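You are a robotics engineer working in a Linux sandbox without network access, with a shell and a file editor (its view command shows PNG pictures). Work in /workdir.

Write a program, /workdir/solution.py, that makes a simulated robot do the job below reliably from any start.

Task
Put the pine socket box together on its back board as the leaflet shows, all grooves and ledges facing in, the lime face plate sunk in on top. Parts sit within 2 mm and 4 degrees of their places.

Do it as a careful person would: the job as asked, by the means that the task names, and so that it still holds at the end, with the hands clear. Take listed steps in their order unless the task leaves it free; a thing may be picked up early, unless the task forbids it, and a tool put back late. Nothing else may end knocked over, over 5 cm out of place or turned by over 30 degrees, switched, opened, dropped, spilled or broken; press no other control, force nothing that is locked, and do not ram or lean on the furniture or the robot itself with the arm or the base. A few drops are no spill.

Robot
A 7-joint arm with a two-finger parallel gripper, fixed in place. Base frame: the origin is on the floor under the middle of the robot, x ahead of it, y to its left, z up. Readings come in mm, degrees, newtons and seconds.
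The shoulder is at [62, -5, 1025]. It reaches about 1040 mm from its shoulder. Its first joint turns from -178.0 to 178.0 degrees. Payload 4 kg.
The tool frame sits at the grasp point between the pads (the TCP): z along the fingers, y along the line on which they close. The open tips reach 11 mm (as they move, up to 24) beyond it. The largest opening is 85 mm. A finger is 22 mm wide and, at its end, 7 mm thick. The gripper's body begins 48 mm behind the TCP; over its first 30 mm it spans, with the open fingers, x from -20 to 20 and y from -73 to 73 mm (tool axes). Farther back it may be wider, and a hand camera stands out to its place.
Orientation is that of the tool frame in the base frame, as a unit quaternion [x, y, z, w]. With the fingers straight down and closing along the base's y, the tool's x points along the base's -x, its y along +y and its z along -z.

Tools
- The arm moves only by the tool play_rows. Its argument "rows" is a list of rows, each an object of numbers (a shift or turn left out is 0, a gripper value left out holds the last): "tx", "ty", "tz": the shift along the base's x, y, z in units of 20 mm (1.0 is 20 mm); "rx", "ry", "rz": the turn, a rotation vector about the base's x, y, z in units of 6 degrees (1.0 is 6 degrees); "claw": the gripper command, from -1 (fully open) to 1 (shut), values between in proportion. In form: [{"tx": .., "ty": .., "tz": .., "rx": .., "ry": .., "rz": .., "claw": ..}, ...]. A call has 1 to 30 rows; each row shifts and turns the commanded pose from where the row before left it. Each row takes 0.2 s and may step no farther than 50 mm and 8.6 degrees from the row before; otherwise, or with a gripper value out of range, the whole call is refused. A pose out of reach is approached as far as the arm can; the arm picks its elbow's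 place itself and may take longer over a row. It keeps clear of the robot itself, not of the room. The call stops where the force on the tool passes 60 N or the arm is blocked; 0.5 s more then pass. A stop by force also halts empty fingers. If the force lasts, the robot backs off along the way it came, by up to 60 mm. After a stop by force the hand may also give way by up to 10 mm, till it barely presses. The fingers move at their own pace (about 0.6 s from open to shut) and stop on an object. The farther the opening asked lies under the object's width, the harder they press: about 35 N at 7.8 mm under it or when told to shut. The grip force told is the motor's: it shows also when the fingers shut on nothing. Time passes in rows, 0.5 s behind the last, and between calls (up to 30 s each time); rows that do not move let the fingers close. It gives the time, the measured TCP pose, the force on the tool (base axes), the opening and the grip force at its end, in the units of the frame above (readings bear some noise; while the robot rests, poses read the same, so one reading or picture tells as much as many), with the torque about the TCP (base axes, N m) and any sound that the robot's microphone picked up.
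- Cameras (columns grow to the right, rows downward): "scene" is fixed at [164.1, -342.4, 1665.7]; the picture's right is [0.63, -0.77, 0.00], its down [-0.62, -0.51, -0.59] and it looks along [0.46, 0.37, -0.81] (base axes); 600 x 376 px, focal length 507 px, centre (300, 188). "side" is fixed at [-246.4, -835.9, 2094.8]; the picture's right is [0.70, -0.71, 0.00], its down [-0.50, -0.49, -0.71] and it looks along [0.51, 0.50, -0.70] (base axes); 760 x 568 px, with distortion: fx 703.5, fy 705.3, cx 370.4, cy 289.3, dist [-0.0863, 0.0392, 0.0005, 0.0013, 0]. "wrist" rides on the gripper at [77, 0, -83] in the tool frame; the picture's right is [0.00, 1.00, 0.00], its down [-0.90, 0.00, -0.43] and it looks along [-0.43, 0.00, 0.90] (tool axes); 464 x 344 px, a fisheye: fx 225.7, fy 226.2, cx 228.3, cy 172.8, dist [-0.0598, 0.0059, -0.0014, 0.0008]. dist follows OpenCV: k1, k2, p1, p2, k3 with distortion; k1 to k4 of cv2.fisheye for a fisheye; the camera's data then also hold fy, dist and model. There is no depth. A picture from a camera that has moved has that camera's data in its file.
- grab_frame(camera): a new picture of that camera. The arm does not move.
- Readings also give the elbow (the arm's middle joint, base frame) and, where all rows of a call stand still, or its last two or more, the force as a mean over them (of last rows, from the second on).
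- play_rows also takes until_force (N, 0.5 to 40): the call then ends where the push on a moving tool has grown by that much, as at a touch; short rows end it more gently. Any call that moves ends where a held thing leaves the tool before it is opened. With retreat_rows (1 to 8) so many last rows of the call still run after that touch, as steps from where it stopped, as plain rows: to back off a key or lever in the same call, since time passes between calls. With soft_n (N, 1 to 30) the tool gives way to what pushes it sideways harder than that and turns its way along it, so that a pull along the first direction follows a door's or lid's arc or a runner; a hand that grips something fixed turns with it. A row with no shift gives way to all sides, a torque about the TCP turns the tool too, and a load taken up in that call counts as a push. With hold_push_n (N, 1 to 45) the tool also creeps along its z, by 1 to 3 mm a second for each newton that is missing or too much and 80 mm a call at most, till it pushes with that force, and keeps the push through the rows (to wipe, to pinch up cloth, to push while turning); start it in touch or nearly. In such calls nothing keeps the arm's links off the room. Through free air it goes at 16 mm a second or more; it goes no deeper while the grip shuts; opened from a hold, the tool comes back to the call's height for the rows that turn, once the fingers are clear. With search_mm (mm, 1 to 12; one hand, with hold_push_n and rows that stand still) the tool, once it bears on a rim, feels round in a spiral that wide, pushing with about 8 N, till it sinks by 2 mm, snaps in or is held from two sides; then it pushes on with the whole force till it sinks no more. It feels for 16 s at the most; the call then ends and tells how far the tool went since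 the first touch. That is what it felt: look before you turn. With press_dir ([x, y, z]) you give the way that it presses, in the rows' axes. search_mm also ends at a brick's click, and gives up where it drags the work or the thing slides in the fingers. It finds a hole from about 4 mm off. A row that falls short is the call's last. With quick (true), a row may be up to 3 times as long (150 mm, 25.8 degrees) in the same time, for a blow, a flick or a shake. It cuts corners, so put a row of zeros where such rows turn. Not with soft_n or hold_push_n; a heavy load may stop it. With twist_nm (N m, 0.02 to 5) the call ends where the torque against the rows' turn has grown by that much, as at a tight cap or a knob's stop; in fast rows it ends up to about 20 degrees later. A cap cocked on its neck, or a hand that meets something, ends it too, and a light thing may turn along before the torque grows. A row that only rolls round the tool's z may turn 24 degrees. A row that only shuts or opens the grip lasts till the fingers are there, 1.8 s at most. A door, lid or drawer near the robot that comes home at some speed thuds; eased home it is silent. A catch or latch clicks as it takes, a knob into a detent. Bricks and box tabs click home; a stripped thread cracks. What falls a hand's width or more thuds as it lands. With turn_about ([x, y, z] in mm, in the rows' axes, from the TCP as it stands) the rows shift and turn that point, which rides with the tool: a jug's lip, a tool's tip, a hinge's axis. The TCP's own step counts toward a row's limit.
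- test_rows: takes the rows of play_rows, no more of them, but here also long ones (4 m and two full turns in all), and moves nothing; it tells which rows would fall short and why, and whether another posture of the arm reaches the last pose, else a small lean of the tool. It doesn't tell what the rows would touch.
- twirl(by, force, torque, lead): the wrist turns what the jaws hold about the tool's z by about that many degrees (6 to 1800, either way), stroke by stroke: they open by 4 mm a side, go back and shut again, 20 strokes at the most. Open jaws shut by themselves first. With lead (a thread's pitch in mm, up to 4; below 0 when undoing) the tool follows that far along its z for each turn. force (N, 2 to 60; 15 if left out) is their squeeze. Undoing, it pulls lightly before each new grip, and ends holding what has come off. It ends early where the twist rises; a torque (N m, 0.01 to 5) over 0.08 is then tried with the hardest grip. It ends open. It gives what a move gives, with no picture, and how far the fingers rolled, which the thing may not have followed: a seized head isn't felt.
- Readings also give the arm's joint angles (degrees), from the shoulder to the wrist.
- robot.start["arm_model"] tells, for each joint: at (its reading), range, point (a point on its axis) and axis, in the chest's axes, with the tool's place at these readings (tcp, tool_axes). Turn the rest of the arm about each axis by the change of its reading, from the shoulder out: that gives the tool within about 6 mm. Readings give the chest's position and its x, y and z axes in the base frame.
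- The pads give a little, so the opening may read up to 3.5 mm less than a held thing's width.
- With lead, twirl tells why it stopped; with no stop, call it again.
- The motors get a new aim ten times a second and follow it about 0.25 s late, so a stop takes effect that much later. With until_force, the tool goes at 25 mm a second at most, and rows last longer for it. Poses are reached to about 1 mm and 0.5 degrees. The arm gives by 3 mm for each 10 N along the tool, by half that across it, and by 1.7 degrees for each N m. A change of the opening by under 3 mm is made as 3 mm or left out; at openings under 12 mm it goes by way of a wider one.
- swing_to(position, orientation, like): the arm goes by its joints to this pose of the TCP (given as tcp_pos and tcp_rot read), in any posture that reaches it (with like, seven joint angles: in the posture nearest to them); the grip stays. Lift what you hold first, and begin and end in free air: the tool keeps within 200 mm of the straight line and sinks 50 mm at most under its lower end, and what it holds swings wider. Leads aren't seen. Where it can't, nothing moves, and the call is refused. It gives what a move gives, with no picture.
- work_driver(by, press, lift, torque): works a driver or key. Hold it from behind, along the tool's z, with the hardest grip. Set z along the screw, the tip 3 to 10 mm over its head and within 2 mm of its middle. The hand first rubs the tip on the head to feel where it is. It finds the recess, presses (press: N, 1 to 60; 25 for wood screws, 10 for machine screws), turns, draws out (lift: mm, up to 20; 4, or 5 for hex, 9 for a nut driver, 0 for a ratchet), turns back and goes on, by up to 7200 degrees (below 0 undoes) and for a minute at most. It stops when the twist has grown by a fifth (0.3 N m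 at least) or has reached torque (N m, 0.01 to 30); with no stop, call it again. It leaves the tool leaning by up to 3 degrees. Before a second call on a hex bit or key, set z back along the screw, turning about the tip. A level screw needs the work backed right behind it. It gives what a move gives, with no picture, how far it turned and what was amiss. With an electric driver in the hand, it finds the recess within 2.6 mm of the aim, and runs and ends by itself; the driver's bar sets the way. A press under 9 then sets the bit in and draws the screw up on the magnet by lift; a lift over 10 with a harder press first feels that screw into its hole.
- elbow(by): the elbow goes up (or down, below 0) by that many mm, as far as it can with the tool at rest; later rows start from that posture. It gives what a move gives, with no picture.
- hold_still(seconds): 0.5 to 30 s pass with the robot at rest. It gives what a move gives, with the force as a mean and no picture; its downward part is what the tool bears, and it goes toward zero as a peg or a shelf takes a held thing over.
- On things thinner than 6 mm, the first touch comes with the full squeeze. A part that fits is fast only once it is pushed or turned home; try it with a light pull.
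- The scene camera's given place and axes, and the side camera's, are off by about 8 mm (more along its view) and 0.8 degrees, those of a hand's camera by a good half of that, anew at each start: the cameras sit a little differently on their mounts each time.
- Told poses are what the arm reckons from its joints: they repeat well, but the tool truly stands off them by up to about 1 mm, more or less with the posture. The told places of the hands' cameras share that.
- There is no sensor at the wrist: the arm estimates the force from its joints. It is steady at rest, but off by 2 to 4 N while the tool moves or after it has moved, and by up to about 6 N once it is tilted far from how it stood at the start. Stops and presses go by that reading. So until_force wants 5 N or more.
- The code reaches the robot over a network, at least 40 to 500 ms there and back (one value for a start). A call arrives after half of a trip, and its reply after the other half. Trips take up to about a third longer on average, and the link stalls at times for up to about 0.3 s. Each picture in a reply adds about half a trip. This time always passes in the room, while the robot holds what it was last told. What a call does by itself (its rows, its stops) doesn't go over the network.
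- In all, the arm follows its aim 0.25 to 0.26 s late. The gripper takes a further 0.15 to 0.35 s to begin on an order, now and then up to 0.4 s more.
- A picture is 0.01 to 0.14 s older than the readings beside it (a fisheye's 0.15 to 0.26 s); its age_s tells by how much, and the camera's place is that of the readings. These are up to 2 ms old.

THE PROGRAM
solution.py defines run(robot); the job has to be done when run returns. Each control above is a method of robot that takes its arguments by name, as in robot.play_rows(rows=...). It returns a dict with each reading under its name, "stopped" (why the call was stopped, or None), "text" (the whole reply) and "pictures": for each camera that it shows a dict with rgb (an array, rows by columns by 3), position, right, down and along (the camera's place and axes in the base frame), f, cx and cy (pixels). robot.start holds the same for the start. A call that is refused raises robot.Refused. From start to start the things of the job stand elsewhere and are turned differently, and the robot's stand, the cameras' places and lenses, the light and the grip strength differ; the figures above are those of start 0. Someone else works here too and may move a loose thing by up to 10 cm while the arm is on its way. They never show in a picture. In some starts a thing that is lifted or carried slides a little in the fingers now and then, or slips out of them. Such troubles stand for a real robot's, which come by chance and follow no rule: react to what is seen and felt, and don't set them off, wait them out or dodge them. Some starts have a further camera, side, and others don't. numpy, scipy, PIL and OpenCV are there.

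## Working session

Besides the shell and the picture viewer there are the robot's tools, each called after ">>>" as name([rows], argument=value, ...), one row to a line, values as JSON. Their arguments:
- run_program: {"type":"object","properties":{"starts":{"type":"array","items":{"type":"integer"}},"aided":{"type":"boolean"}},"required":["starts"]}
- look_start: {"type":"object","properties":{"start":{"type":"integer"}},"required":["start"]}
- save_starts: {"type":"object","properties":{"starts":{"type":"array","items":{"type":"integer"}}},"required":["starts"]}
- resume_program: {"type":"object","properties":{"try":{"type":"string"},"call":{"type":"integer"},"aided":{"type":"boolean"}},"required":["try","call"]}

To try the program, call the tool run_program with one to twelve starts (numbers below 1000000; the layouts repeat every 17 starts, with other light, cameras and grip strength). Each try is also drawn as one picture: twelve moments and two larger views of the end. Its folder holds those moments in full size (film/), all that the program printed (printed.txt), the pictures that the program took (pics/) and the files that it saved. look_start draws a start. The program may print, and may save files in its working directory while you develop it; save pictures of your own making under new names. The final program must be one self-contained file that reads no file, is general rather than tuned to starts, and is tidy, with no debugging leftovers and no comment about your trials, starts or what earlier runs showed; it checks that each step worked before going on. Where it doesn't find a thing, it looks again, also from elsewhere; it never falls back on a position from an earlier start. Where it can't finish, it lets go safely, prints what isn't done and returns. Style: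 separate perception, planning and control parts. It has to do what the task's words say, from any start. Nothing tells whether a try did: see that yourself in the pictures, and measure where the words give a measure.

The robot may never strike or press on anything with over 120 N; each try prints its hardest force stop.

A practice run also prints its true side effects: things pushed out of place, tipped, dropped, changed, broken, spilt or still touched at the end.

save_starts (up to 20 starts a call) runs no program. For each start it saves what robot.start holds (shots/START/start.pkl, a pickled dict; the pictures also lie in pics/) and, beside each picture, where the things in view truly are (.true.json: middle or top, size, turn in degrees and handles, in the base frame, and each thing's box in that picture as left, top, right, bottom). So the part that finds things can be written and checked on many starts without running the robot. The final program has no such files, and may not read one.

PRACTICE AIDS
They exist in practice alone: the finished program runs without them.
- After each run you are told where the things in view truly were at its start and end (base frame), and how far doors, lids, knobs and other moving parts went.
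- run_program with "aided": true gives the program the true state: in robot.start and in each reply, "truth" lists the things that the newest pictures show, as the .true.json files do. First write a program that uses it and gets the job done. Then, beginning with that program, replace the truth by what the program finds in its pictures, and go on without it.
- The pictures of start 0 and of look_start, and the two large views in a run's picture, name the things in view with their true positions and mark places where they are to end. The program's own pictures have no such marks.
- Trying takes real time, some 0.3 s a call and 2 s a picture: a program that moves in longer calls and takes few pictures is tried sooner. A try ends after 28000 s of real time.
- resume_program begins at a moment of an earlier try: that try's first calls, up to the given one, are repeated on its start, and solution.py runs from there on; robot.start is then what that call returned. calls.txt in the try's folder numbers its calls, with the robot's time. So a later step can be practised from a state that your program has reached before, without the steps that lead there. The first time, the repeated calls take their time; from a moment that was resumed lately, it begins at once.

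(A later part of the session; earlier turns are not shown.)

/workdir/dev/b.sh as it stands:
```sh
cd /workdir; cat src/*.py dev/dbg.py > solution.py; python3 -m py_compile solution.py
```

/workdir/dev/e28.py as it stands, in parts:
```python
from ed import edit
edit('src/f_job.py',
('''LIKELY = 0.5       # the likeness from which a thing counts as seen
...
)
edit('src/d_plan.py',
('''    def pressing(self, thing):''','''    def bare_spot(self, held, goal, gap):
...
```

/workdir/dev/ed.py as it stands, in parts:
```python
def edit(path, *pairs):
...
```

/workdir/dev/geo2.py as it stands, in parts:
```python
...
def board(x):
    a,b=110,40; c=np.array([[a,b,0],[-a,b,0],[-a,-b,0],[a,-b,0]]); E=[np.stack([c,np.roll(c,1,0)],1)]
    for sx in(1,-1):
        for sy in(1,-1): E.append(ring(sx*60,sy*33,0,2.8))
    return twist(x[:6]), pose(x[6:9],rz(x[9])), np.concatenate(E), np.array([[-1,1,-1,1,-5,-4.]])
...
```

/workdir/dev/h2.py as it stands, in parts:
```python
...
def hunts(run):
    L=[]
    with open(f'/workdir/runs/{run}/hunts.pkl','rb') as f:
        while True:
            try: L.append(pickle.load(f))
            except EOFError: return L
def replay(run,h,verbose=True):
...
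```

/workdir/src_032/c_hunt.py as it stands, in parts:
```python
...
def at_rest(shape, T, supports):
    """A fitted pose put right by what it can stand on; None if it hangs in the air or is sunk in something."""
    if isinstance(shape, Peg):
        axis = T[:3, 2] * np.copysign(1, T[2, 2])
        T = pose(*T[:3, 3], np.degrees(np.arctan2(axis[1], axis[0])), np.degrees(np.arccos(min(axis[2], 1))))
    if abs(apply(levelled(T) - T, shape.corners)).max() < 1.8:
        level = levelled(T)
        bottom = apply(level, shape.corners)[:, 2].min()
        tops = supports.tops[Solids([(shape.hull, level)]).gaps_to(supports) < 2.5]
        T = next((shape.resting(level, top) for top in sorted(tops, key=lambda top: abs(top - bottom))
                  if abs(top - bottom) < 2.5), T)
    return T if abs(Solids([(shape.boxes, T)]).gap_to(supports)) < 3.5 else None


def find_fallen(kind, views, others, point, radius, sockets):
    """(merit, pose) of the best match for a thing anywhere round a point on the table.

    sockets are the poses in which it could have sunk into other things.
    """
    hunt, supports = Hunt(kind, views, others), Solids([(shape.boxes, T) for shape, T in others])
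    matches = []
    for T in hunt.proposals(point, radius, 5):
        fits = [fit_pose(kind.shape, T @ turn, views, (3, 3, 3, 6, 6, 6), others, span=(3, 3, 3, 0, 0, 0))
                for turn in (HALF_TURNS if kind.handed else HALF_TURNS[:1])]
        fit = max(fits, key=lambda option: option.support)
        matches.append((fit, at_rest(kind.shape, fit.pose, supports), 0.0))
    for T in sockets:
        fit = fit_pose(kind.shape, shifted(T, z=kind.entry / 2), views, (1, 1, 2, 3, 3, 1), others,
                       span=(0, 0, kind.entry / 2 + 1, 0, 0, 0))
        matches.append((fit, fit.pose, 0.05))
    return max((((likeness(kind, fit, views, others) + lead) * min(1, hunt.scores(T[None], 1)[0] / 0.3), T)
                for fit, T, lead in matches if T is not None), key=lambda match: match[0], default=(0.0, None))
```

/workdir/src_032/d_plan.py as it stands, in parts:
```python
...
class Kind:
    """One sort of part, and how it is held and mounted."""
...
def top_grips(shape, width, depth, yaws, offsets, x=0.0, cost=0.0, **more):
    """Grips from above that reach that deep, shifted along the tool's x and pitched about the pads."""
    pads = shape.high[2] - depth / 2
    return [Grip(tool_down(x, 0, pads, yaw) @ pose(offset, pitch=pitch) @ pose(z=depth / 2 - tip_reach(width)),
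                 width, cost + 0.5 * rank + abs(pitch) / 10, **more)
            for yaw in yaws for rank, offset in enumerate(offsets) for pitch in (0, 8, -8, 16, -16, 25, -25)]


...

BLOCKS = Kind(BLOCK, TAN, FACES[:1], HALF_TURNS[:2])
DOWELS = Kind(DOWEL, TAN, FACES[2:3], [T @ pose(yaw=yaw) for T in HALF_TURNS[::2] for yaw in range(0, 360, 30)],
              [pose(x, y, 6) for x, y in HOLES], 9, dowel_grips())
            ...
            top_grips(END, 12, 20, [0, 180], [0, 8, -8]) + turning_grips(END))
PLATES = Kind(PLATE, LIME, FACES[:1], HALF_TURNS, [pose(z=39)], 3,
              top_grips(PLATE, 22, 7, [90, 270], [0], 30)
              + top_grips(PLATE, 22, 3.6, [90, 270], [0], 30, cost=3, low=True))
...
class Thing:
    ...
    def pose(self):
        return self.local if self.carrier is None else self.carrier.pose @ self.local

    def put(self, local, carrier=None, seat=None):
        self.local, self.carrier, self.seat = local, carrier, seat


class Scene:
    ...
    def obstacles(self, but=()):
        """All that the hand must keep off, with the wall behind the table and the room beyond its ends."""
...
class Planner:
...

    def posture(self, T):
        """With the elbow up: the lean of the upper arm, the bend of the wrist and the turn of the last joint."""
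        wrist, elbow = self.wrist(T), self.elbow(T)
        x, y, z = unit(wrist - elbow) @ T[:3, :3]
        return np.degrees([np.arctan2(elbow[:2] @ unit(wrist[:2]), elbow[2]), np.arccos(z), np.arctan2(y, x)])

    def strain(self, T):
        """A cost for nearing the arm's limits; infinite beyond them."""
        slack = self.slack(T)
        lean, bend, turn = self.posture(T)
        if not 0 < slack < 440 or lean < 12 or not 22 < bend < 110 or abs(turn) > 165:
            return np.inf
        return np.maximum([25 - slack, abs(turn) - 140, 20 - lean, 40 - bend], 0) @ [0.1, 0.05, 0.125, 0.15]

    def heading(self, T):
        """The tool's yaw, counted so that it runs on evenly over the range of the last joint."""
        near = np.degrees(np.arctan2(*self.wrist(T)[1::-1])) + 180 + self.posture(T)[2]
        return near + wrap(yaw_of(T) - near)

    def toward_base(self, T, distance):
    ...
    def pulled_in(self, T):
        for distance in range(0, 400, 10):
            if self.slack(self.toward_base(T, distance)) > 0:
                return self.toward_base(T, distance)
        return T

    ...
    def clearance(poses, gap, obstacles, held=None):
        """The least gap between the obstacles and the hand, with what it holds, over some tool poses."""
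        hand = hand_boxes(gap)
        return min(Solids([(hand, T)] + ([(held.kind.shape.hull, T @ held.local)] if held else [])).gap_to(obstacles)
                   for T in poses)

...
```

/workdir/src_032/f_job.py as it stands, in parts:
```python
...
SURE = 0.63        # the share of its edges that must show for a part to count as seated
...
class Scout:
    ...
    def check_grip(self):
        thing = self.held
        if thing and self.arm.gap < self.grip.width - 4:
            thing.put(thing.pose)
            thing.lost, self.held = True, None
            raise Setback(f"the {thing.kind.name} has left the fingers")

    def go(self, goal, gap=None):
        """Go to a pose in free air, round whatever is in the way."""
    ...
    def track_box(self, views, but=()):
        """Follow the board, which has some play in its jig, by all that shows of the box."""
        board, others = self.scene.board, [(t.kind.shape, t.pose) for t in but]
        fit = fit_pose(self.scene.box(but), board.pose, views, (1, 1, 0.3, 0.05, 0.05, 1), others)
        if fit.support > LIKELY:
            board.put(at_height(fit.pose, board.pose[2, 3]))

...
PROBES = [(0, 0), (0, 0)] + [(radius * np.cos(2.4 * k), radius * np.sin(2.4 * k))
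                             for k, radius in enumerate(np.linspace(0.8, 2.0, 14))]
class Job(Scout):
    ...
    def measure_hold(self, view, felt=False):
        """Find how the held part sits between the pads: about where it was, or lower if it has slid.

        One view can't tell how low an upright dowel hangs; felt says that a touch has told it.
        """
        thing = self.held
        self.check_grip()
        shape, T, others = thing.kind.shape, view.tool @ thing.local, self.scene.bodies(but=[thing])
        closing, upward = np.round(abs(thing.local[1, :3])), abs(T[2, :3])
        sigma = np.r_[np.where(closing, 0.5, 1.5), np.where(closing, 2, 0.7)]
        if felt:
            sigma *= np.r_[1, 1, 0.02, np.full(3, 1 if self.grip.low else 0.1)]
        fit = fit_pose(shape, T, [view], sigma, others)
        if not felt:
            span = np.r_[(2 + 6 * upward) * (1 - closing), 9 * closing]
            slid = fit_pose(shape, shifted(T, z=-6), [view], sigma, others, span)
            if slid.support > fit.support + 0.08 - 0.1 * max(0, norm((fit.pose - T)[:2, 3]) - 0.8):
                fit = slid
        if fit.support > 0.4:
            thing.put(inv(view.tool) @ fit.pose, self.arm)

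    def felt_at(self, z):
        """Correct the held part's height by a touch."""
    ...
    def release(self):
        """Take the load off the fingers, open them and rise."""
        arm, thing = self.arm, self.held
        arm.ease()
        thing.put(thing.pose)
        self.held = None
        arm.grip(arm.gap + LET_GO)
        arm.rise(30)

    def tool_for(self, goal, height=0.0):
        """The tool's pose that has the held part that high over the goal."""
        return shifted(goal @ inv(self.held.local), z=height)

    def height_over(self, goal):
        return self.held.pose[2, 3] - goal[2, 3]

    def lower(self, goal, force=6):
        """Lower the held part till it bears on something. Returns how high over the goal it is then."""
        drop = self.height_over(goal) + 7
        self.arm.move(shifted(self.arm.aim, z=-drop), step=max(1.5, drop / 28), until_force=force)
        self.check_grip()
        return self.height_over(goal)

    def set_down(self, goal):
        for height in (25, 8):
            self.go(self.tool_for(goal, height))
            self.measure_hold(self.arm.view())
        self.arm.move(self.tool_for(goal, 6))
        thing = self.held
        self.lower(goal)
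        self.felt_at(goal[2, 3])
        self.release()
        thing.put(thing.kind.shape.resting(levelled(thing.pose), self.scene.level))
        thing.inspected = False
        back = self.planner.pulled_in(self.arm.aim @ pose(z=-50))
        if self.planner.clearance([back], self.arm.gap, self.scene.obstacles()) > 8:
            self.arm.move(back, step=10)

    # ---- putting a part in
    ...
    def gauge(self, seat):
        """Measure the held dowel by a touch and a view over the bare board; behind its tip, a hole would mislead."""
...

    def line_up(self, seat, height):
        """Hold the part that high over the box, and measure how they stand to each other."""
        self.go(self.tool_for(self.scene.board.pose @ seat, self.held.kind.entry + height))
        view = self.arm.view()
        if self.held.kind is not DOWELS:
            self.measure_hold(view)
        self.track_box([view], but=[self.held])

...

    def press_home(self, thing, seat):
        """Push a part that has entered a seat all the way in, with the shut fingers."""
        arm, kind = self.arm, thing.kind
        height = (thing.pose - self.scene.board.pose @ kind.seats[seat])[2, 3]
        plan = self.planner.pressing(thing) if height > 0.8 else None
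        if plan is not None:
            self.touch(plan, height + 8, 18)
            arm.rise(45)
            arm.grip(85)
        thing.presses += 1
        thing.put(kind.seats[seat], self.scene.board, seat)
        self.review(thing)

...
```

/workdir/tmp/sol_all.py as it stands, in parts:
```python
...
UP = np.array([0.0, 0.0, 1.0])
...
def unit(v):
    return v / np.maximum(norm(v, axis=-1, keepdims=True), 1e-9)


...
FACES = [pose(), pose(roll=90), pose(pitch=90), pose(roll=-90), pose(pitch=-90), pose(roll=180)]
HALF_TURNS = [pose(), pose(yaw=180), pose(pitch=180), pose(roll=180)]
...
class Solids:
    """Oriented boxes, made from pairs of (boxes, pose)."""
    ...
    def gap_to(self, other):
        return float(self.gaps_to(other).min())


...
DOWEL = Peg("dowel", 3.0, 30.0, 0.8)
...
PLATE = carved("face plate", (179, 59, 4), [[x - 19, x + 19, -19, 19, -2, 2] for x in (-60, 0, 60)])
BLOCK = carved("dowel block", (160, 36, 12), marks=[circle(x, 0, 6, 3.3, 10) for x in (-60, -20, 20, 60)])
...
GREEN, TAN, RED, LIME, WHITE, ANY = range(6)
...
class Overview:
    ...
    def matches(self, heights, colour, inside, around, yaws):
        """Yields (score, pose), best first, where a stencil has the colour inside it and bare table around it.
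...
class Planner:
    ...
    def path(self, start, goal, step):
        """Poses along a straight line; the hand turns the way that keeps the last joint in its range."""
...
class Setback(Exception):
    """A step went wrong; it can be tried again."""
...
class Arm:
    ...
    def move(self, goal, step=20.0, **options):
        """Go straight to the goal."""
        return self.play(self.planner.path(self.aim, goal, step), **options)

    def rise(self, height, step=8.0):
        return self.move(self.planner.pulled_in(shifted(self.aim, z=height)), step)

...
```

```bash
cd /workdir/dev; cat > e34.py <<'EOF'
from ed import edit
edit('src/d_plan.py',
(('    def posture(self, T):','    def heading(self, T):'),
'''    def posture(self, T):
        """With the elbow up: the upper arm's lean, the forearm's roll, the wrist's bend and the last joint's turn."""
        wrist, elbow = self.wrist(T), self.elbow(T)
        forearm, left = unit(wrist - elbow), unit(np.cross(UP, wrist))
        x, y, z = forearm @ T[:3, :3]
        return np.degrees([np.arctan2(elbow[:2] @ unit(wrist[:2]), elbow[2]),
                           np.arctan2(T[:3, 2] @ left, T[:3, 2] @ np.cross(left, forearm)),
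                           np.arccos(z), np.arctan2(y, x)])

    def strain(self, T):
        """A cost for nearing the arm's limits; infinite beyond them."""
        slack = self.slack(T)
        lean, roll, bend, turn = self.posture(T)
        if not 0 < slack < 440 or lean < 12 or abs(roll) > 90 or not 22 < bend < 110 or abs(turn) > 165:
            return np.inf
        excess = np.maximum([25 - slack, 20 - lean, abs(roll) - 65, 40 - bend, abs(turn) - 140], 0)
        return excess @ [0.1, 0.125, 0.08, 0.15, 0.05]

'''),
('self.posture(T)[2]','self.posture(T)[3]'),
(('PLATES = Kind(','STEPS = '),
'''PLATES = Kind(PLATE, LIME, FACES[:1], HALF_TURNS, [pose(z=39)], 3, plate_grips())
'''),
('''BLOCKS = Kind(BLOCK''','''def plate_grips():
    """By a bar between the windows; and, to get it out of a tight spot, by its long edges or by an end bar."""
    grips = top_grips(PLATE, 22, 7, [90, 270], [0], 30)
    for width, yaw, x, cost in ((22, 90, 30, 3), (59, 0, 0, 5), (59, 0, 50, 6), (10.5, 90, 84.25, 7)):
        grips += top_grips(PLATE, width, 3.6, [yaw, yaw + 180], [0], x, cost, low=True)
    return grips


BLOCKS = Kind(BLOCK'''))
edit('src/c_hunt.py',
('''    """A fitted pose put right by what it can stand on; None if it hangs in the air or is sunk in something."""''',
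 '''    """A fitted pose put right by what it can stand on, and whether it neither hangs in the air nor is sunk in."""'''),
('''    return T if abs(Solids([(shape.boxes, T)]).gap_to(supports)) < 3.5 else None''',
 '''    return T, abs(Solids([(shape.boxes, T)]).gap_to(supports)) < 3.5'''),
('''        matches.append((fit, at_rest(kind.shape, fit.pose, supports), 0.0))
''','''        T, rests = at_rest(kind.shape, fit.pose, supports)
        if rests or kind.shape is not DOWEL:
            matches.append((fit, T, 0.0 if rests else -0.12))
'''),
('''                for fit, T, lead in matches if T is not None), key''','''                for fit, T, lead in matches), key'''),
('''    sockets are the poses in which it could have sunk into other things.
''','''    sockets are the poses in which it could have sunk into other things. A large part may have shifted those that
    it fell on, so it need not seem to rest on them.
'''))
edit('src/f_job.py',
('''        One view can't tell how low an upright dowel hangs; felt says that a touch has told it.
''','''        One view can't tell how low an upright dowel hangs; felt says that a touch has told it.
        Returns the share of the part's edges that show as they should.
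'''),
('''            thing.put(inv(view.tool) @ fit.pose, self.arm)
''','''            thing.put(inv(view.tool) @ fit.pose, self.arm)
        return fit.support
'''),
(('    def line_up(self, seat, height):','    def press_home('),
'''    def line_up(self, seat, height, needed=0.0):
        """Hold the part that high over the box, and measure how they stand to each other.

        If less than the needed share of the part's edges show as they should, it has to be taken anew.
        """
        kind = self.held.kind
        self.go(self.tool_for(self.scene.board.pose @ seat, kind.entry + height))
        view = self.arm.view()
        if kind is not DOWELS and self.measure_hold(view) < needed:
            raise Setback(f"the {kind.name} has turned in the fingers")
        self.track_box([view], but=[self.held])

    def insert(self, seat):
        """Bring the held part into its seat, given in the board's frame; where it meets a rim, try a little aside."""
        kind = self.held.kind
        enter = self.enter_tilted if kind is PLATES else self.enter_straight
        if kind is not DOWELS:
            self.line_up(seat, 25)
        for tries, (x, y) in enumerate(PROBES[:16 if kind is DOWELS else 9]):
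            if kind is DOWELS and tries % 4 == 0:
                self.gauge(seat)
            self.line_up(seat, 9, SURE if tries else 0.0)
            goal = self.scene.board.pose @ seat @ pose(x, y)
            if enter(goal):
                return
            self.arm.rise(kind.entry + 9 - self.height_over(goal), step=2)
        raise Setback(f"the {kind.name} does not go in")

'''),
('''        for height in (25, 8):
            self.go(self.tool_for(goal, height))
            self.measure_hold(self.arm.view())
        self.arm.move(self.tool_for(goal, 6))
        thing = self.held
        self.lower(goal)
''','''        arm, thing = self.arm, self.held
        self.go(self.tool_for(goal, 28))
        for height in (9, 6):
            self.measure_hold(arm.view())
            if arm.move(self.tool_for(goal, height), step=3, until_force=7):
                break
        else:
            self.lower(goal)
        self.check_grip()
'''),
('''        back = self.planner.pulled_in(self.arm.aim @ pose(z=-50))
        if self.planner.clearance([back], self.arm.gap, self.scene.obstacles()) > 8:
            self.arm.move(back, step=10)
''','''        back = self.planner.pulled_in(arm.aim @ pose(z=-50))
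        if self.planner.clearance([back], arm.gap, self.scene.obstacles()) > 8:
            arm.move(back, step=10)
'''))
EOF
python3 e34.py; cd ..; grep -n "def set_down" -A22 src/f_job.py; grep -c . /dev/null; for f in runs/0[23]*/hunts.pkl; do echo -n "$(dirname $f | sed 's/runs.//') "; done; echo; grep -h "until_force" runs/032_start9[789]/log.txt | head -5
```

```text
374:    def set_down(self, goal):
375-        arm, thing = self.arm, self.held
376-        self.go(self.tool_for(goal, 28))
377-        for height in (9, 6):
378-            self.measure_hold(arm.view())
379-            if arm.move(self.tool_for(goal, height), step=3, until_force=7):
380-                break
381-        else:
382-            self.lower(goal)
383-        self.check_grip()
384-        self.felt_at(goal[2, 3])
385-        self.release()
386-        thing.put(thing.kind.shape.resting(levelled(thing.pose), self.scene.level))
387-        thing.inspected = False
388-        back = self.planner.pulled_in(arm.aim @ pose(z=-50))
389-        if self.planner.clearance([back], arm.gap, self.scene.obstacles()) > 8:
390-            arm.move(back, step=10)
391-
392-    # ---- putting a part in
393-
394-    def enter_straight(self, goal):
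395-        """Lower the held part. Returns whether it has gone in; then it must not be lifted, for it may bind."""
396-        arm, entry = self.arm, self.held.kind.entry
0
021_start46 021_start47 021_start55 021_start56 022_start55 022_start57 022_start58 022_start59 022_start60 022_start61 023_start55 023_start57 023_start58 023_start59 023_start62 023_start63 024_start59 024_start64 024_start65 024_start66 024_start67 024_start68 027_start69 027_start71 027_start72 027_start75 028_start69 028_start75 028_start77 028_start78 031_start65 031_start92 031_start96 032_start120 032_start97 033_start1 033_start11 033_start13 033_start15 033_start3 033_start5 033_start7 033_start9 
    #43 t=96 9 {'until_force': 10} p=[ 670.1 -124.9  790.6] F=[-1.3 -2.1  0. ] gap=0.0  
    #44 t=100 25 {'until_force': 6} p=[ 669.7 -125.3  778.8] F=[-2.4 -0.9  0.2] gap=0.0 stopped in row 17: the force on the tool changed by as much as was asked; the commanded pose now lies on the r 
    #47 t=105 25 {'until_force': 6} p=[ 670.1 -125.5  778.9] F=[-1.1 -0.4 -0.4] gap=0.0 stopped in row 11: the force on the tool changed by as much as was asked; the commanded pose now lies on the r 
    #77 t=200 5 {'until_force': 8} p=[ 527.2 -122.6  786.7] F=[-2.7 -0.4 -1. ] gap=24.4  
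    #85 t=216 16 {'until_force': 5} p=[ 670.5 -126.   793.6] F=[-0.9 -0.2  0.7] gap=6.0 stopped in row 16: the force on the tool changed by as much as was asked; the commanded pose now lies on the r 
```

```bash
cd /workdir/dev; cat > e35.py <<'EOF'
from ed import edit
edit('src/f_job.py',
('''                break
        else:
            self.lower(goal)
        self.check_grip()
        self.felt_at''','''                break
        self.lower(goal)
        self.felt_at'''))
EOF
python3 e35.py
cat > h3.py <<'EOF'
from h2 import *
import sys,os
runs=sorted(os.path.basename(os.path.dirname(f)) for f in glob.glob('/workdir/runs/0[23]*/hunts.pkl') if f>'/workdir/runs/027')
for run in runs[int(sys.argv[1])::2]:
    for h in hunts(run):
        if h['kind']!='dowel':
            try: replay(run,h,False)
            except Exception as e: print(run,'ERR',e)
EOF
(OMP_NUM_THREADS=1 timeout 560 python3 h3.py 0 > ../tmp/h3a.txt 2>&1 &) ; OMP_NUM_THREADS=1 timeout 560 python3 h3.py 1 > ../tmp/h3b.txt 2>&1; sleep 15; cat ../tmp/h3a.txt ../tmp/h3b.txt | awk '{d=$6-$10; if (d>0.02||d<-0.02) print}'; cat ../tmp/h3a.txt ../tmp/h3b.txt | wc -l
```

```text
59
```

```bash
cd /workdir/dev; cat ../tmp/h3a.txt ../tmp/h3b.txt | awk '{d=$7-$11; if (d>0.02||d<-0.02) print}'; pgrep -f h3.py
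```

```text
027_start69 long side 71 4 old 0.58 err -1.0 new 0.75 err -1.0
033_start11 end piece 202 4 old 0.73 err 0.7 new 0.77 err 0.3
033_start11 end piece 247 4 old 0.65 err 1.8 new 0.74 err 0.8
033_start15 end piece 81 4 old 0.04 err 165.0 new 0.26 err 215.6
033_start13 long side 81 4 old 0.00 err 66.1 new 0.71 err 1.6
033_start13 long side 81 8 old 0.00 err 66.1 new 0.72 err 1.5
033_start13 long side 102 4 old 0.00 err 67.2 new 0.74 err 1.2
033_start7 face plate 105 4 old 0.11 err 15.9 new 0.69 err 2.0
033_start7 face plate 105 8 old 0.19 err 16.6 new 0.67 err 2.0
9972
9974
```

```bash
cd /workdir; sleep 45; pgrep -f h3.py; cat tmp/h3a.txt tmp/h3b.txt | awk '{d=$7-$11; if (d>0.02||d<-0.02) print}' | tail -8; cat tmp/h3a.txt tmp/h3b.txt | awk '$11>0.5 && $13>5'; sh dev/b.sh; cat >> solution.py <<'EOF'
LIMIT=2600
CHAOS={'dowel':(0.04,1),'long side':(0.12,1),'end piece':(0.12,1),'face plate':(0.3,1)}
EOF
awk 'length>120' src/*.py
```

```text
9972
9974
033_start11 end piece 202 4 old 0.73 err 0.7 new 0.77 err 0.3
033_start11 end piece 247 4 old 0.65 err 1.8 new 0.74 err 0.8
033_start15 end piece 81 4 old 0.04 err 165.0 new 0.26 err 215.6
033_start13 long side 81 4 old 0.00 err 66.1 new 0.71 err 1.6
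033_start13 long side 81 8 old 0.00 err 66.1 new 0.72 err 1.5
033_start13 long side 102 4 old 0.00 err 67.2 new 0.74 err 1.2
033_start7 face plate 105 4 old 0.11 err 15.9 new 0.69 err 2.0
033_start7 face plate 105 8 old 0.19 err 16.6 new 0.67 err 2.0
```

>>> run_program(starts=[0,2,4,5,6,7,8,9,10,11], aided=true)

```text
start 0: the program ran to its end; ended at 1104 s after 513 calls; force stops 0; side effects: none; picture: runs/034_start0/film.png
truly, at the start (base frame, mm): dowel middle [507.0, -15.0, 759.0], turned -95.0 degrees; dowel middle [504.0, -54.0, 759.0], turned -95.0 degrees; dowel middle [501.0, -94.0, 759.0], turned -95.0 degrees; long side middle [597.0, -189.0, 760.0], turned 166.0 degrees; end piece middle [495.0, 217.0, 760.0], turned 52.0 degrees; long side middle [692.0, -267.0, 760.0], turned 7.0 degrees; end piece middle [647.0, 363.0, 760.0], turned -159.0 degrees; lime face plate middle [580.0, 345.0, 754.0], turned -90.0 degrees; plate rest middle [580.0, 345.0, 746.0], turned -90.0 degrees; dowel block middle [506.0, -35.0, 746.0], turned -95.0 degrees; socket box leaflet middle [781.0, 335.0, 873.0], turned -90.0 degrees
truly, at the end (base frame, mm): long side middle [638.0, -25.0, 775.0], turned 90.0 degrees; end piece middle [671.0, 67.0, 775.0], turned 90.0 degrees; long side middle [705.0, -25.0, 775.0], turned -90.0 degrees; end piece middle [671.0, -117.0, 775.0], turned -90.0 degrees; lime face plate middle [671.0, -25.0, 794.0], turned -90.0 degrees; back board middle [671.0, -25.0, 749.0], turned -90.0 degrees; dowel block middle [506.0, -35.0, 746.0], turned -95.0 degrees; socket box leaflet middle [781.0, 335.0, 873.0], turned -90.0 degrees; plate rest middle [580.0, 345.0, 746.0], turned -90.0 degrees
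truly, parts that move: brown carton right top flap turns from 90 (shut) to 0 (open) degrees: -0 at the start, -0 to -0 on the way, -0 at the end
Trying again: the dowel has left the fingers.
Trying again: the end piece has left the fingers.
Trying again: the face plate has left the fingers.

start 2: the program ran to its end; ended at 1044 s after 611 calls; force stops 0; side effects: none; picture: runs/034_start2/film.png
truly, at the start (base frame, mm): dowel middle [542.0, 108.0, 759.0], turned -74.0 degrees; long side middle [714.0, -152.0, 760.0], turned -166.0 degrees; end piece middle [568.0, 185.0, 760.0], turned -106.0 degrees; long side middle [692.0, -288.0, 760.0], turned 172.0 degrees; end piece middle [699.0, 374.0, 760.0], turned 4.0 degrees; lime face plate middle [572.0, 335.0, 754.0], turned -88.0 degrees; dowel block middle [558.0, 50.0, 746.0], turned -74.0 degrees; clip-in switch middle [460.0, -402.0, 750.0], turned -85.0 degrees
truly, at the end (base frame, mm): dowel middle [755.0, -34.0, 761.0], turned 75.0 degrees; long side middle [688.0, 25.0, 775.0], turned 90.0 degrees; end piece middle [722.0, 117.0, 775.0], turned 90.0 degrees; long side middle [755.0, 25.0, 775.0], turned -90.0 degrees; end piece middle [722.0, -67.0, 775.0], turned -90.0 degrees; lime face plate middle [721.0, 26.0, 794.0], turned -90.0 degrees; back board middle [721.0, 26.0, 749.0], turned -90.0 degrees; dowel block middle [557.0, 50.0, 746.0], turned -74.0 degrees; plate rest middle [572.0, 335.0, 746.0], turned -88.0 degrees; socket box leaflet middle [831.0, 385.0, 873.0], turned -90.0 degrees
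Trying again: the long side has left the fingers.
Trying again: the end piece has left the fingers.
Trying again: the face plate has left the fingers.

start 4: the program ran to its end; ended at 1604 s after 759 calls; force stops 0; side effects: none; picture: runs/034_start4/film.png
truly, at the start (base frame, mm): dowel middle [564.0, 114.0, 759.0], turned -90.0 degrees; dowel middle [564.0, 74.0, 759.0], turned -90.0 degrees; dowel middle [565.0, 34.0, 759.0], turned -90.0 degrees; dowel middle [565.0, -6.0, 759.0], turned -90.0 degrees; long side middle [654.0, -169.0, 760.0], turned -15.0 degrees; end piece middle [494.0, -58.0, 760.0], turned -7.0 degrees; long side middle [719.0, -243.0, 760.0], turned 2.0 degrees; end piece middle [489.0, 304.0, 760.0], turned -1.0 degrees; lime face plate middle [579.0, 376.0, 754.0], turned -84.0 degrees; plate rest middle [579.0, 376.0, 746.0], turned -84.0 degrees; dowel block middle [564.0, 54.0, 746.0], turned -90.0 degrees; socket box leaflet middle [780.0, 374.0, 873.0], turned -93.0 degrees
truly, at the end (base frame, mm): dowel middle [705.0, -36.0, 761.0], turned 167.0 degrees; dowel middle [704.0, 84.0, 761.0], turned 151.0 degrees; dowel middle [638.0, -36.0, 761.0], turned -15.0 degrees; dowel middle [638.0, 84.0, 761.0], turned -140.0 degrees; long side middle [705.0, 24.0, 775.0], turned -90.0 degrees; end piece middle [671.0, 116.0, 775.0], turned 90.0 degrees; long side middle [638.0, 23.0, 775.0], turned 90.0 degrees; end piece middle [672.0, -68.0, 775.0], turned -90.0 degrees; lime face plate middle [672.0, 24.0, 794.0], turned -90.0 degrees; back board middle [671.0, 24.0, 749.0], turned -90.0 degrees; dowel block middle [564.0, 54.0, 746.0], turned -89.0 degrees; socket box leaflet middle [780.0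, 374.0, 873.0], turned -93.0 degrees; plate rest middle [579.0, 376.0, 746.0], turned -84.0 degrees
truly, parts that move: brown carton right top flap turns from 90 (shut) to 0 (open) degrees: -0 at the start, -0 to -0 on the way, -0 at the end
Trying again: the dowel has left the fingers.
Trying again: the long side has left the fingers.
Trying again: the long side had no room for the fingers.
Trying again: the end piece has left the fingers.
Trying again: the face plate has left the fingers.

start 5: the program ran to its end; ended at 960 s after 574 calls; force stops 0; side effects: none; picture: runs/034_start5/film.png
truly, at the start (base frame, mm): long side middle [726.0, -209.0, 760.0], turned -153.0 degrees; end piece middle [528.0, 348.0, 760.0], turned 174.0 degrees; long side middle [652.0, -333.0, 760.0], turned -170.0 degrees; end piece middle [606.0, 87.0, 760.0], turned 85.0 degrees; lime face plate middle [615.0, 267.0, 754.0], turned -100.0 degrees; clip-in switch middle [460.0, -452.0, 750.0], turned -85.0 degrees; clip-in switch middle [460.0, -517.0, 750.0], turned -87.0 degrees; clip-in switch middle [555.0, -452.0, 750.0], turned -93.0 degrees; clip-in switch middle [555.0, -517.0, 750.0], turned -96.0 degrees; blue fuse middle [430.0, -655.0, 753.0], turned -82.0 degrees; clip-in blank middle [650.0, -452.0, 748.0], turned -86.0 degrees
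truly, at the end (base frame, mm): long side middle [687.0, -25.0, 775.0], turned 91.0 degrees; end piece middle [721.0, -117.0, 775.0], turned -90.0 degrees; long side middle [754.0, -25.0, 775.0], turned -89.0 degrees; end piece middle [719.0, 68.0, 775.0], turned 90.0 degrees; lime face plate middle [721.0, -25.0, 794.0], turned -89.0 degrees; back board middle [720.0, -25.0, 749.0], turned -90.0 degrees; dowel block middle [593.0, -36.0, 746.0], turned -112.0 degrees; plate rest middle [615.0, 267.0, 746.0], turned -100.0 degrees; socket box leaflet middle [826.0, 341.0, 873.0], turned -90.0 degrees
truly, parts that move: brown carton right top flap turns from 90 (shut) to 0 (open) degrees: -0 at the start, -0 to -0 on the way, -0 at the end
Trying again: the long side has left the fingers.
Trying again: the end piece has left the fingers.

start 6: the program ran to its end; ended at 1397 s after 666 calls; force stops 0; side effects: none; picture: runs/034_start6/film.png
truly, at the start (base frame, mm): dowel middle [553.0, -46.0, 759.0], turned -71.0 degrees; dowel middle [566.0, -84.0, 759.0], turned -71.0 degrees; dowel middle [580.0, -122.0, 759.0], turned -71.0 degrees; dowel middle [593.0, -160.0, 759.0], turned -71.0 degrees; long side middle [681.0, -303.0, 760.0], turned -11.0 degrees; end piece middle [620.0, 38.0, 760.0], turned 140.0 degrees; long side middle [626.0, -383.0, 760.0], turned -165.0 degrees; end piece middle [568.0, 284.0, 760.0], turned -8.0 degrees; lime face plate middle [672.0, 232.0, 754.0], turned -82.0 degrees; dowel block middle [573.0, -103.0, 746.0], turned -71.0 degrees; back board middle [720.0, -125.0, 749.0], turned -90.0 degrees; plate rest middle [672.0, 232.0, 746.0], turned -82.0 degrees
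truly, at the end (base frame, mm): dowel middle [754.0, -185.0, 761.0], turned 44.0 degrees; dowel middle [754.0, -65.0, 761.0], turned 135.0 degrees; dowel middle [687.0, -184.0, 761.0], turned -31.0 degrees; dowel middle [688.0, -64.0, 761.0], turned -151.0 degrees; long side middle [688.0, -124.0, 775.0], turned 89.0 degrees; end piece middle [720.0, -217.0, 775.0], turned -90.0 degrees; long side middle [754.0, -125.0, 775.0], turned -90.0 degrees; end piece middle [722.0, -32.0, 775.0], turned 90.0 degrees; lime face plate middle [721.0, -124.0, 794.0], turned 90.0 degrees; back board middle [721.0, -124.0, 749.0], turned -90.0 degrees; dowel block middle [573.0, -103.0, 746.0], turned -70.0 degrees; socket box leaflet middle [830.0, 228.0, 873.0], turned -89.0 degrees; plate rest middle [672.0, 232.0, 746.0], turned -82.0 degrees
truly, parts that move: brown carton right top flap turns from 90 (shut) to 0 (open) degrees: -0 at the start, -0 to -0 on the way, -0 at the end; brown carton back top flap turns from 90 (shut) to 0 (open) degrees: 0 at the start, 0 to 0 on the way, 0 at the end; brown carton back wall turns from 90 (shut) to 0 (open) degrees: 178 at the start, 178 to 178 on the way, 178 at the end
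Trying again: the long side has left the fingers.
Trying again: the face plate has left the fingers.

start 7: the program ran to its end; ended at 952 s after 415 calls; force stops 0; side effects: none; picture: runs/034_start7/film.png
truly, at the start (base frame, mm): long side middle [679.0, -279.0, 760.0], turned -14.0 degrees; end piece middle [617.0, 192.0, 760.0], turned -171.0 degrees; long side middle [580.0, -377.0, 760.0], turned -3.0 degrees; end piece middle [587.0, 64.0, 760.0], turned 147.0 degrees; lime face plate middle [523.0, 260.0, 754.0], turned -78.0 degrees; clip-in switch middle [410.0, -502.0, 750.0], turned -85.0 degrees; clip-in switch middle [410.0, -567.0, 750.0], turned -87.0 degrees; clip-in switch middle [505.0, -502.0, 750.0], turned -93.0 degrees; clip-in switch middle [505.0, -567.0, 750.0], turned -96.0 degrees; clip-in blank middle [600.0, -502.0, 748.0], turned -86.0 degrees; dowel block middle [531.0, -77.0, 746.0], turned -60.0 degrees; clip-in switch middle [600.0, -567.0, 750.0], turned -90.0 degrees; blue fuse middle [380.0, -705.0, 753.0], turned -82.0 degrees
truly, at the end (base frame, mm): dowel middle [702.0, -134.0, 761.0], turned 60.0 degrees; dowel middle [702.0, -14.0, 761.0], turned -149.0 degrees; dowel middle [636.0, -134.0, 761.0], turned -45.0 degrees; dowel middle [636.0, -13.0, 761.0], turned -100.0 degrees; long side middle [679.0, -279.0, 760.0], turned -14.0 degrees; end piece middle [617.0, 192.0, 760.0], turned -171.0 degrees; long side middle [604.0, -123.0, 754.0], turned 89.0 degrees; end piece middle [587.0, 64.0, 760.0], turned 147.0 degrees; lime face plate middle [523.0, 260.0, 754.0], turned -78.0 degrees; dowel block middle [526.0, -79.0, 746.0], turned -62.0 degrees; back board middle [669.0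, -74.0, 749.0], turned -90.0 degrees; clip-in blank middle [600.0, -502.0, 748.0], turned -86.0 degrees; clip-in switch middle [505.0, -502.0, 750.0], turned -93.0 degrees; plate rest middle [523.0, 260.0, 746.0], turned -78.0 degrees; clip-in switch middle [410.0, -502.0, 750.0], turned -85.0 degrees; socket box leaflet middle [769.0, 275.0, 873.0], turned -92.0 degrees
truly, parts that move: brown carton right top flap turns from 90 (shut) to 0 (open) degrees: -0 at the start, -0 to -0 on the way, -0 at the end
Trying again: the long side has left the fingers.
Trying again: the long side had no room for the fingers.
Trying again: the long side had no room for the fingers.
Trying again: the long side had no room for the fingers.
Trying again: the long side had no room for the fingers.
Not finished: the long side can't be taken from where it is. Not mounted: 2 x long side, 2 x end piece, 1 x face plate.

start 8: the program ran to its end; ended at 1115 s after 648 calls; force stops 0; side effects: none; picture: runs/034_start8/film.png
truly, at the start (base frame, mm): dowel middle [498.0, -33.0, 759.0], turned -86.0 degrees; dowel middle [501.0, -73.0, 759.0], turned -86.0 degrees; dowel middle [503.0, -113.0, 759.0], turned -86.0 degrees; dowel middle [506.0, -153.0, 759.0], turned -86.0 degrees; long side middle [623.0, -395.0, 760.0], turned -13.0 degrees; end piece middle [424.0, 16.0, 760.0], turned 29.0 degrees; long side middle [646.0, -298.0, 760.0], turned 6.0 degrees; end piece middle [539.0, 64.0, 760.0], turned -75.0 degrees; lime face plate middle [521.0, 288.0, 754.0], turned -97.0 degrees; plate rest middle [521.0, 288.0, 746.0], turned -97.0 degrees; socket box leaflet middle [707.0, 233.0, 873.0], turned -90.0 degrees; red tape gun middle [458.0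, 552.0, 769.0], turned 5.0 degrees; dowel block middle [502.0, -93.0, 746.0], turned -86.0 degrees
truly, at the end (base frame, mm): dowel middle [654.0, -185.0, 761.0], turned 135.0 degrees; dowel middle [654.0, -65.0, 761.0], turned 135.0 degrees; dowel middle [588.0, -185.0, 761.0], turned -45.0 degrees; dowel middle [588.0, -65.0, 761.0], turned -135.0 degrees; long side middle [588.0, -126.0, 775.0], turned 90.0 degrees; end piece middle [621.0, -33.0, 775.0], turned 90.0 degrees; long side middle [654.0, -125.0, 775.0], turned -90.0 degrees; end piece middle [622.0, -218.0, 775.0], turned -90.0 degrees; lime face plate middle [621.0, -126.0, 794.0], turned 90.0 degrees; back board middle [621.0, -125.0, 749.0], turned -90.0 degrees; dowel block middle [502.0, -93.0, 746.0], turned -86.0 degrees; socket box leaflet middle [707.0, 233.0, 873.0], turned -90.0 degrees
truly, parts that move: brown carton right top flap turns from 90 (shut) to 0 (open) degrees: -0 at the start, -0 to -0 on the way, -0 at the end
Trying again: the dowel has left the fingers.
Trying again: the long side has left the fingers.
Trying again: the end piece has left the fingers.
Trying again: the face plate has left the fingers.
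Trying again: the face plate has left the fingers.

start 9: the program ran to its end; ended at 1837 s after 813 calls; force stops 0; side effects: none; picture: runs/034_start9/film.png
truly, at the start (base frame, mm): dowel middle [580.0, 83.0, 759.0], turned -76.0 degrees; dowel middle [590.0, 45.0, 759.0], turned -76.0 degrees; dowel middle [600.0, 6.0, 759.0], turned -76.0 degrees; dowel middle [610.0, -33.0, 759.0], turned -76.0 degrees; long side middle [703.0, -258.0, 760.0], turned 177.0 degrees; end piece middle [670.0, 95.0, 760.0], turned 32.0 degrees; long side middle [683.0, -352.0, 760.0], turned -26.0 degrees; end piece middle [598.0, 155.0, 760.0], turned 86.0 degrees; lime face plate middle [620.0, 301.0, 754.0], turned -111.0 degrees; dowel block middle [595.0, 25.0, 746.0], turned -76.0 degrees; plate rest middle [620.0, 301.0, 746.0], turned -111.0 degrees
truly, at the end (base frame, mm): dowel middle [755.0, -136.0, 761.0], turned 45.0 degrees; dowel middle [754.0, -16.0, 761.0], turned 134.0 degrees; dowel middle [688.0, -136.0, 761.0], turned -15.0 degrees; dowel middle [688.0, -16.0, 761.0], turned -165.0 degrees; long side middle [755.0, -76.0, 775.0], turned -90.0 degrees; end piece middle [721.0, -168.0, 775.0], turned -90.0 degrees; long side middle [688.0, -76.0, 775.0], turned 90.0 degrees; end piece middle [721.0, 16.0, 775.0], turned 90.0 degrees; lime face plate middle [722.0, -76.0, 794.0], turned -90.0 degrees; back board middle [721.0, -75.0, 749.0], turned -90.0 degrees; dowel block middle [595.0, 25.0, 746.0], turned -76.0 degrees; socket box leaflet middle [823.0, 284.0, 873.0], turned -86.0 degrees; plate rest middle [619.0, 300.0, 746.0], turned -111.0 degrees
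truly, parts that move: brown carton right top flap turns from 90 (shut) to 0 (open) degrees: -0 at the start, -0 to -0 on the way, -0 at the end
Trying again: the dowel has left the fingers.
Trying again: the long side has left the fingers.
Trying again: the face plate has left the fingers.

start 10: the program ran to its end; ended at 1099 s after 588 calls; force stops 0; side effects: none; picture: runs/034_start10/film.png
truly, at the start (base frame, mm): dowel middle [592.0, 81.0, 759.0], turned -114.0 degrees; long side middle [868.0, 56.0, 760.0], turned -87.0 degrees; end piece middle [584.0, 257.0, 760.0], turned -109.0 degrees; long side middle [634.0, -153.0, 760.0], turned -50.0 degrees; end piece middle [668.0, 268.0, 760.0], turned -106.0 degrees; lime face plate middle [595.0, 393.0, 754.0], turned -93.0 degrees; plate rest middle [595.0, 393.0, 746.0], turned -93.0 degrees
truly, at the end (base frame, mm): dowel middle [754.0, 136.0, 761.0], turned 135.0 degrees; long side middle [688.0, 75.0, 775.0], turned 90.0 degrees; end piece middle [722.0, -17.0, 775.0], turned -90.0 degrees; long side middle [755.0, 75.0, 775.0], turned -90.0 degrees; end piece middle [722.0, 167.0, 775.0], turned 90.0 degrees; lime face plate middle [721.0, 75.0, 794.0], turned -90.0 degrees; back board middle [721.0, 76.0, 749.0], turned -90.0 degrees; dowel block middle [583.0, 63.0, 746.0], turned -114.0 degrees; plate rest middle [595.0, 394.0, 746.0], turned -93.0 degrees; socket box leaflet middle [830.0, 428.0, 873.0], turned -89.0 degrees
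Trying again: the long side has left the fingers.
Trying again: the end piece has left the fingers.
Trying again: the face plate has left the fingers.

start 11: the program ran to its end; ended at 1469 s after 765 calls; force stops 0; side effects: none; picture: runs/034_start11/film.png
truly, at the start (base frame, mm): dowel middle [431.0, 13.0, 759.0], turned -76.0 degrees; dowel middle [440.0, -25.0, 759.0], turned -76.0 degrees; dowel middle [450.0, -64.0, 759.0], turned -76.0 degrees; dowel middle [460.0, -103.0, 759.0], turned -76.0 degrees; long side middle [482.0, -356.0, 760.0], turned 168.0 degrees; end piece middle [422.0, 155.0, 760.0], turned 15.0 degrees; long side middle [534.0, -261.0, 760.0], turned 156.0 degrees; end piece middle [380.0, 68.0, 760.0], turned -169.0 degrees; lime face plate middle [421.0, 328.0, 754.0], turned -102.0 degrees; back board middle [570.0, -75.0, 749.0], turned -90.0 degrees; dowel block middle [445.0, -45.0, 746.0], turned -76.0 degrees; clip-in blank middle [500.0, -502.0, 748.0], turned -86.0 degrees; clip-in switch middle [405.0, -502.0, 750.0], turned -93.0 degrees; clip-in switch middle [310.0, -502.0, 750.0], turned -85.0 degrees
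truly, at the end (base frame, mm): dowel middle [604.0, -134.0, 761.0], turned 30.0 degrees; dowel middle [604.0, -14.0, 761.0], turned 151.0 degrees; dowel middle [538.0, -134.0, 761.0], turned -45.0 degrees; dowel middle [538.0, -14.0, 761.0], turned 165.0 degrees; long side middle [538.0, -74.0, 775.0], turned 90.0 degrees; end piece middle [572.0, 18.0, 775.0], turned 90.0 degrees; long side middle [604.0, -73.0, 775.0], turned -90.0 degrees; end piece middle [571.0, -166.0, 775.0], turned -90.0 degrees; lime face plate middle [571.0, -74.0, 794.0], turned -90.0 degrees; back board middle [571.0, -74.0, 749.0], turned -90.0 degrees; dowel block middle [445.0, -44.0, 746.0], turned -76.0 degrees; socket box leaflet middle [655.0, 289.0, 873.0], turned -92.0 degrees
truly, parts that move: brown carton right top flap turns from 90 (shut) to 0 (open) degrees: -0 at the start, -0 to -0 on the way, -0 at the end; brown carton right wall turns from 90 (shut) to 0 (open) degrees: 2 at the start, 2 to 2 on the way, 2 at the end; brown carton back top flap turns from 90 (shut) to 0 (open) degrees: 0 at the start, 0 to 0 on the way, 0 at the end; brown carton back wall turns from 90 (shut) to 0 (open) degrees: 178 at the start, 178 to 178 on the way, 178 at the end
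Trying again: the dowel has left the fingers.
Trying again: the long side has left the fingers.
Trying again: the end piece has left the fingers.
Trying again: the face plate has left the fingers.
```

```bash
cd /workdir; awk '/CHAOS/{p=1} p' runs/034_start7/log.txt | cut -c1-220 | head -70; ls runs/034_start7 | tail -42 | tr '\n' ' '
```

```text
!! CHAOS long side in insert gap 0.0
!! Setback #265 v47 t=509 the long side has left the fingers
  RECOVER #265 held None gap 0.0 None
MOUNT long side #266 t=517 q=[-16.  47. -21.  72.  17.  64.  85.]
  SEEK long side #266 v47
    find long side z759 v50x4 0.83@[ 678.2 -280.8  -14.3]
  spot long side True moved [ 0.27 -0.48 -0.   -0.12] | true-mine [0.84 1.76 0.55] yaw 0.3 tilt 0
    find end piece z759 v50x4 0.88@[585.6  62.2  57.4]
  spot end piece True moved [-0.13  0.26 -0.    0.22] | true-mine [1.42 1.81 0.55] yaw -0.4 tilt 0
    hunt long side v47x4 0.70 [ 595.95  -77.39  752.75   93.11    0.1  -106.42] | true-mine [1.05 1.39 0.25] yaw -179.8 tilt 108
  FOUND [ 595.95  -77.39  752.75   93.11    0.1  -106.42] | true-mine [1.05 1.39 0.25] yaw -179.8 tilt 108
  spot long side True moved [ 0.23  0.31 -0.06  0.09] | true-mine [0.92 1.16 0.54] yaw -179.5 tilt 108
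  DRAG [ 596.08  -77.15  752.47   93.09    0.19 -106.61]
    #293 t=592 9 {'until_force': 8} p=[593.3 -76.9 789.4] F=[ 4.5 -0.3  2.7] gap=0.0  
    #294 t=594 10 {'until_force': 6} p=[594.3 -76.6 785.4] F=[2.4 0.2 1.8] gap=0.0 stopped in row 8: the force on the tool changed by as much as was asked; the commanded pose now lies on the ro 
    #295 t=598 17 {'hold_push_n': 7, 'press_dir': [0, 0, -1]} p=[ 603.2 -125.9  787.1] F=[1.1 2.8 6.9] gap=0.0  
  DRAGGED to [ 604.76 -126.4   752.47   93.09    0.19 -106.61]
!! Setback #295 v53 t=598 the long side had no room for the fingers
  RECOVER #295 held None gap 0.0 None
MOUNT long side #296 t=603 q=[  -9.   43.    8.   78.   -6.   60. -102.]
  SEEK long side #296 v53
    find long side z759 v56x4 0.85@[ 678.2 -280.2  -14.3]
  spot long side True moved [-0.04  0.54  0.    0.07] | true-mine [0.75 1.23 0.55] yaw 0.3 tilt 0
    hunt long side v53x4 0.76 [ 599.1  -102.07  752.7    89.99    0.06 -107.11] | true-mine [0.9  1.07 0.3 ] yaw -179.8 tilt 108
  FOUND [ 599.1  -102.07  752.7    89.99    0.06 -107.11] | true-mine [0.9  1.07 0.3 ] yaw -179.8 tilt 108
  spot long side True moved [ 0.16 -0.25  0.03  0.03] | true-mine [1.   0.91 0.06] yaw -179.7 tilt 108
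  DRAG [ 599.   -101.91  752.94   90.04    0.11 -107.63]
    #323 t=684 9 {'until_force': 8} p=[ 597.  -102.2  789.3] F=[ 2.4 -0.2  1.7] gap=0.0  
    #324 t=686 10 {'until_force': 6} p=[ 597.2 -102.4  786.9] F=[0.8 1.2 1. ] gap=0.0 stopped in row 5: the force on the tool changed by as much as was asked; the commanded pose now lies on the ro 
    #325 t=688 9 {'hold_push_n': 7, 'press_dir': [0, 0, -1]} p=[ 603.3 -126.9  787.4] F=[3.4 2.6 7.3] gap=0.0  
  DRAGGED to [ 603.34 -126.53  752.94   90.04    0.11 -107.63]
!! Setback #325 v59 t=688 the long side had no room for the fingers
  RECOVER #325 held None gap 0.0 None
MOUNT long side #326 t=692 q=[   1.   44.   26.   79.  -20.   62. -122.]
  SEEK long side #326 v59
    find long side z759 v62x4 0.82@[ 678.1 -280.1  -14.4]
  spot long side True moved [-0.19  0.1  -0.   -0.09] | true-mine [0.9  1.08 0.55] yaw 0.4 tilt 0
    hunt long side v59x4 0.77 [ 601.27 -124.68  753.04   89.39   -0.11 -107.6 ] | true-mine [1.73 1.68 0.96] yaw 179.2 tilt 109
  FOUND [ 601.27 -124.68  753.04   89.39   -0.11 -107.6 ] | true-mine [1.73 1.68 0.96] yaw 179.2 tilt 109
  spot long side True moved [ 0.06 -0.19 -0.4  -0.01] | true-mine [1.41 1.62 0.66] yaw 179.2 tilt 109
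  DRAG [ 601.59 -124.62  753.34   89.46   -0.11 -108.06]
    #354 t=775 9 {'until_force': 8} p=[ 599.9 -123.4  790. ] F=[2.6 0.2 1.5] gap=0.0  
    #355 t=777 10 {'until_force': 6} p=[ 600.4 -123.4  787.9] F=[2.4 0.3 2.5] gap=0.0 stopped in row 6: the force on the tool changed by as much as was asked; the commanded pose now lies on the ro 
    #356 t=779 9 {'hold_push_n': 7, 'press_dir': [0, 0, -1]} p=[ 605.5 -102.3  787.6] F=[-0.3 -5.   7.5] gap=0.0  
  DRAGGED to [ 605.93 -100.    753.34   89.46   -0.11 -108.06]
!! Setback #356 v65 t=779 the long side had no room for the fingers
  RECOVER #356 held None gap 0.0 None
MOUNT long side #357 t=783 q=[   4.   44.   26.   79.  -20.   62. -125.]
  SEEK long side #357 v65
    find long side z759 v68x4 0.87@[ 678.3 -280.   -14.3]
  spot long side True moved [0.15 0.13 0.   0.01] | true-mine [0.73 0.99 0.55] yaw 0.3 tilt 0
    hunt long side v65x4 0.87 [ 602.18 -102.86  753.18   89.76    0.14 -109.22] | true-mine [0.82 0.86 0.82] yaw -179.3 tilt 111
  FOUND [ 602.18 -102.86  753.18   89.76    0.14 -109.22] | true-mine [0.82 0.86 0.82] yaw -179.3 tilt 111
  spot long side True moved [ 0.19  0.53  0.15 -0.09] | true-mine [0.79 0.67 1.37] yaw -179.6 tilt 111
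  DRAG [ 602.21 -102.67  752.63   89.76    0.05 -109.43]
    #387 t=870 9 {'until_force': 8} p=[ 599.4 -102.   790.7] F=[ 3.1  1.2 -0.2] gap=0.0  
    #388 t=871 10 {'until_force': 6} p=[ 599.8 -102.1  787.8] F=[3.3 1.6 1.4] gap=0.0 stopped in row 6: the force on the tool changed by as much as was asked; the commanded pose now lies on the ro 
    #389 t=874 9 {'hold_push_n': 7, 'press_dir': [0, 0, -1]} p=[ 605.5 -124.7  787.4] F=[0.4 4.  6.2] gap=0.0  
  DRAGGED to [ 606.55 -127.29  752.63   89.76    0.05 -109.43]
!! Setback #389 v71 t=874 the long side had no room for the fingers
  RECOVER #389 held None gap 0.0 None
MOUNT long side #390 t=878 q=[  -5.   43.   14.   78.  -11.   60. -128.]
  SEEK long side #390 v71
    find long side z759 v74x4 0.83@[ 678.3 -280.1  -14.4]
  spot long side True moved [ 0.03 -0.13 -0.   -0.05] | true-mine [0.73 1.12 0.55] yaw 0.4 tilt 0
    hunt long side v71x4 0.89 [ 602.52 -123.79  753.86   89.19   -0.23 -108.52] | true-mine [1.48 0.79 0.14] yaw 179.1 tilt 110
  FOUND [ 602.52 -123.79  753.86   89.19   -0.23 -108.52] | true-mine [1.48 0.79 0.14] yaw 179.1 tilt 110
  spot long side True moved [ 0.26  0.34 -0.04  0.17] | true-mine [1.34 0.53 0.45] yaw 179.7 tilt 110
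  DRAG [ 602.66 -123.53  753.55   89.27   -0.02 -108.68]
!! Stuck #414 v77 t=942 the long side can't be taken from where it is
v036_gauge.jpg v037_insert.jpg v038_review.jpg v039_review.jpg v040_inspect.jpg v041_inspect.jpg v042_inspect.jpg v043_inspect.jpg v044_approach.jpg v045_approach.jpg v046_pick.jpg v047_seek.jpg v048_seek.jpg v049_seek.jpg v050_seek.jpg v051_inspect.jpg v052_inspect.jpg v053_seek.jpg v054_seek.jpg v055_seek.jpg v056_seek.jpg v057_inspect.jpg v058_inspect.jpg v059_seek.jpg v060_seek.jpg v061_seek.jpg v062_seek.jpg v063_inspect.jpg v064_inspect.jpg v065_seek.jpg v066_seek.jpg v067_seek.jpg v068_seek.jpg v069_inspect.jpg v070_inspect.jpg v071_seek.jpg v072_seek.jpg v073_seek.jpg v074_seek.jpg v075_inspect.jpg v076_inspect.jpg views.pkl 
```

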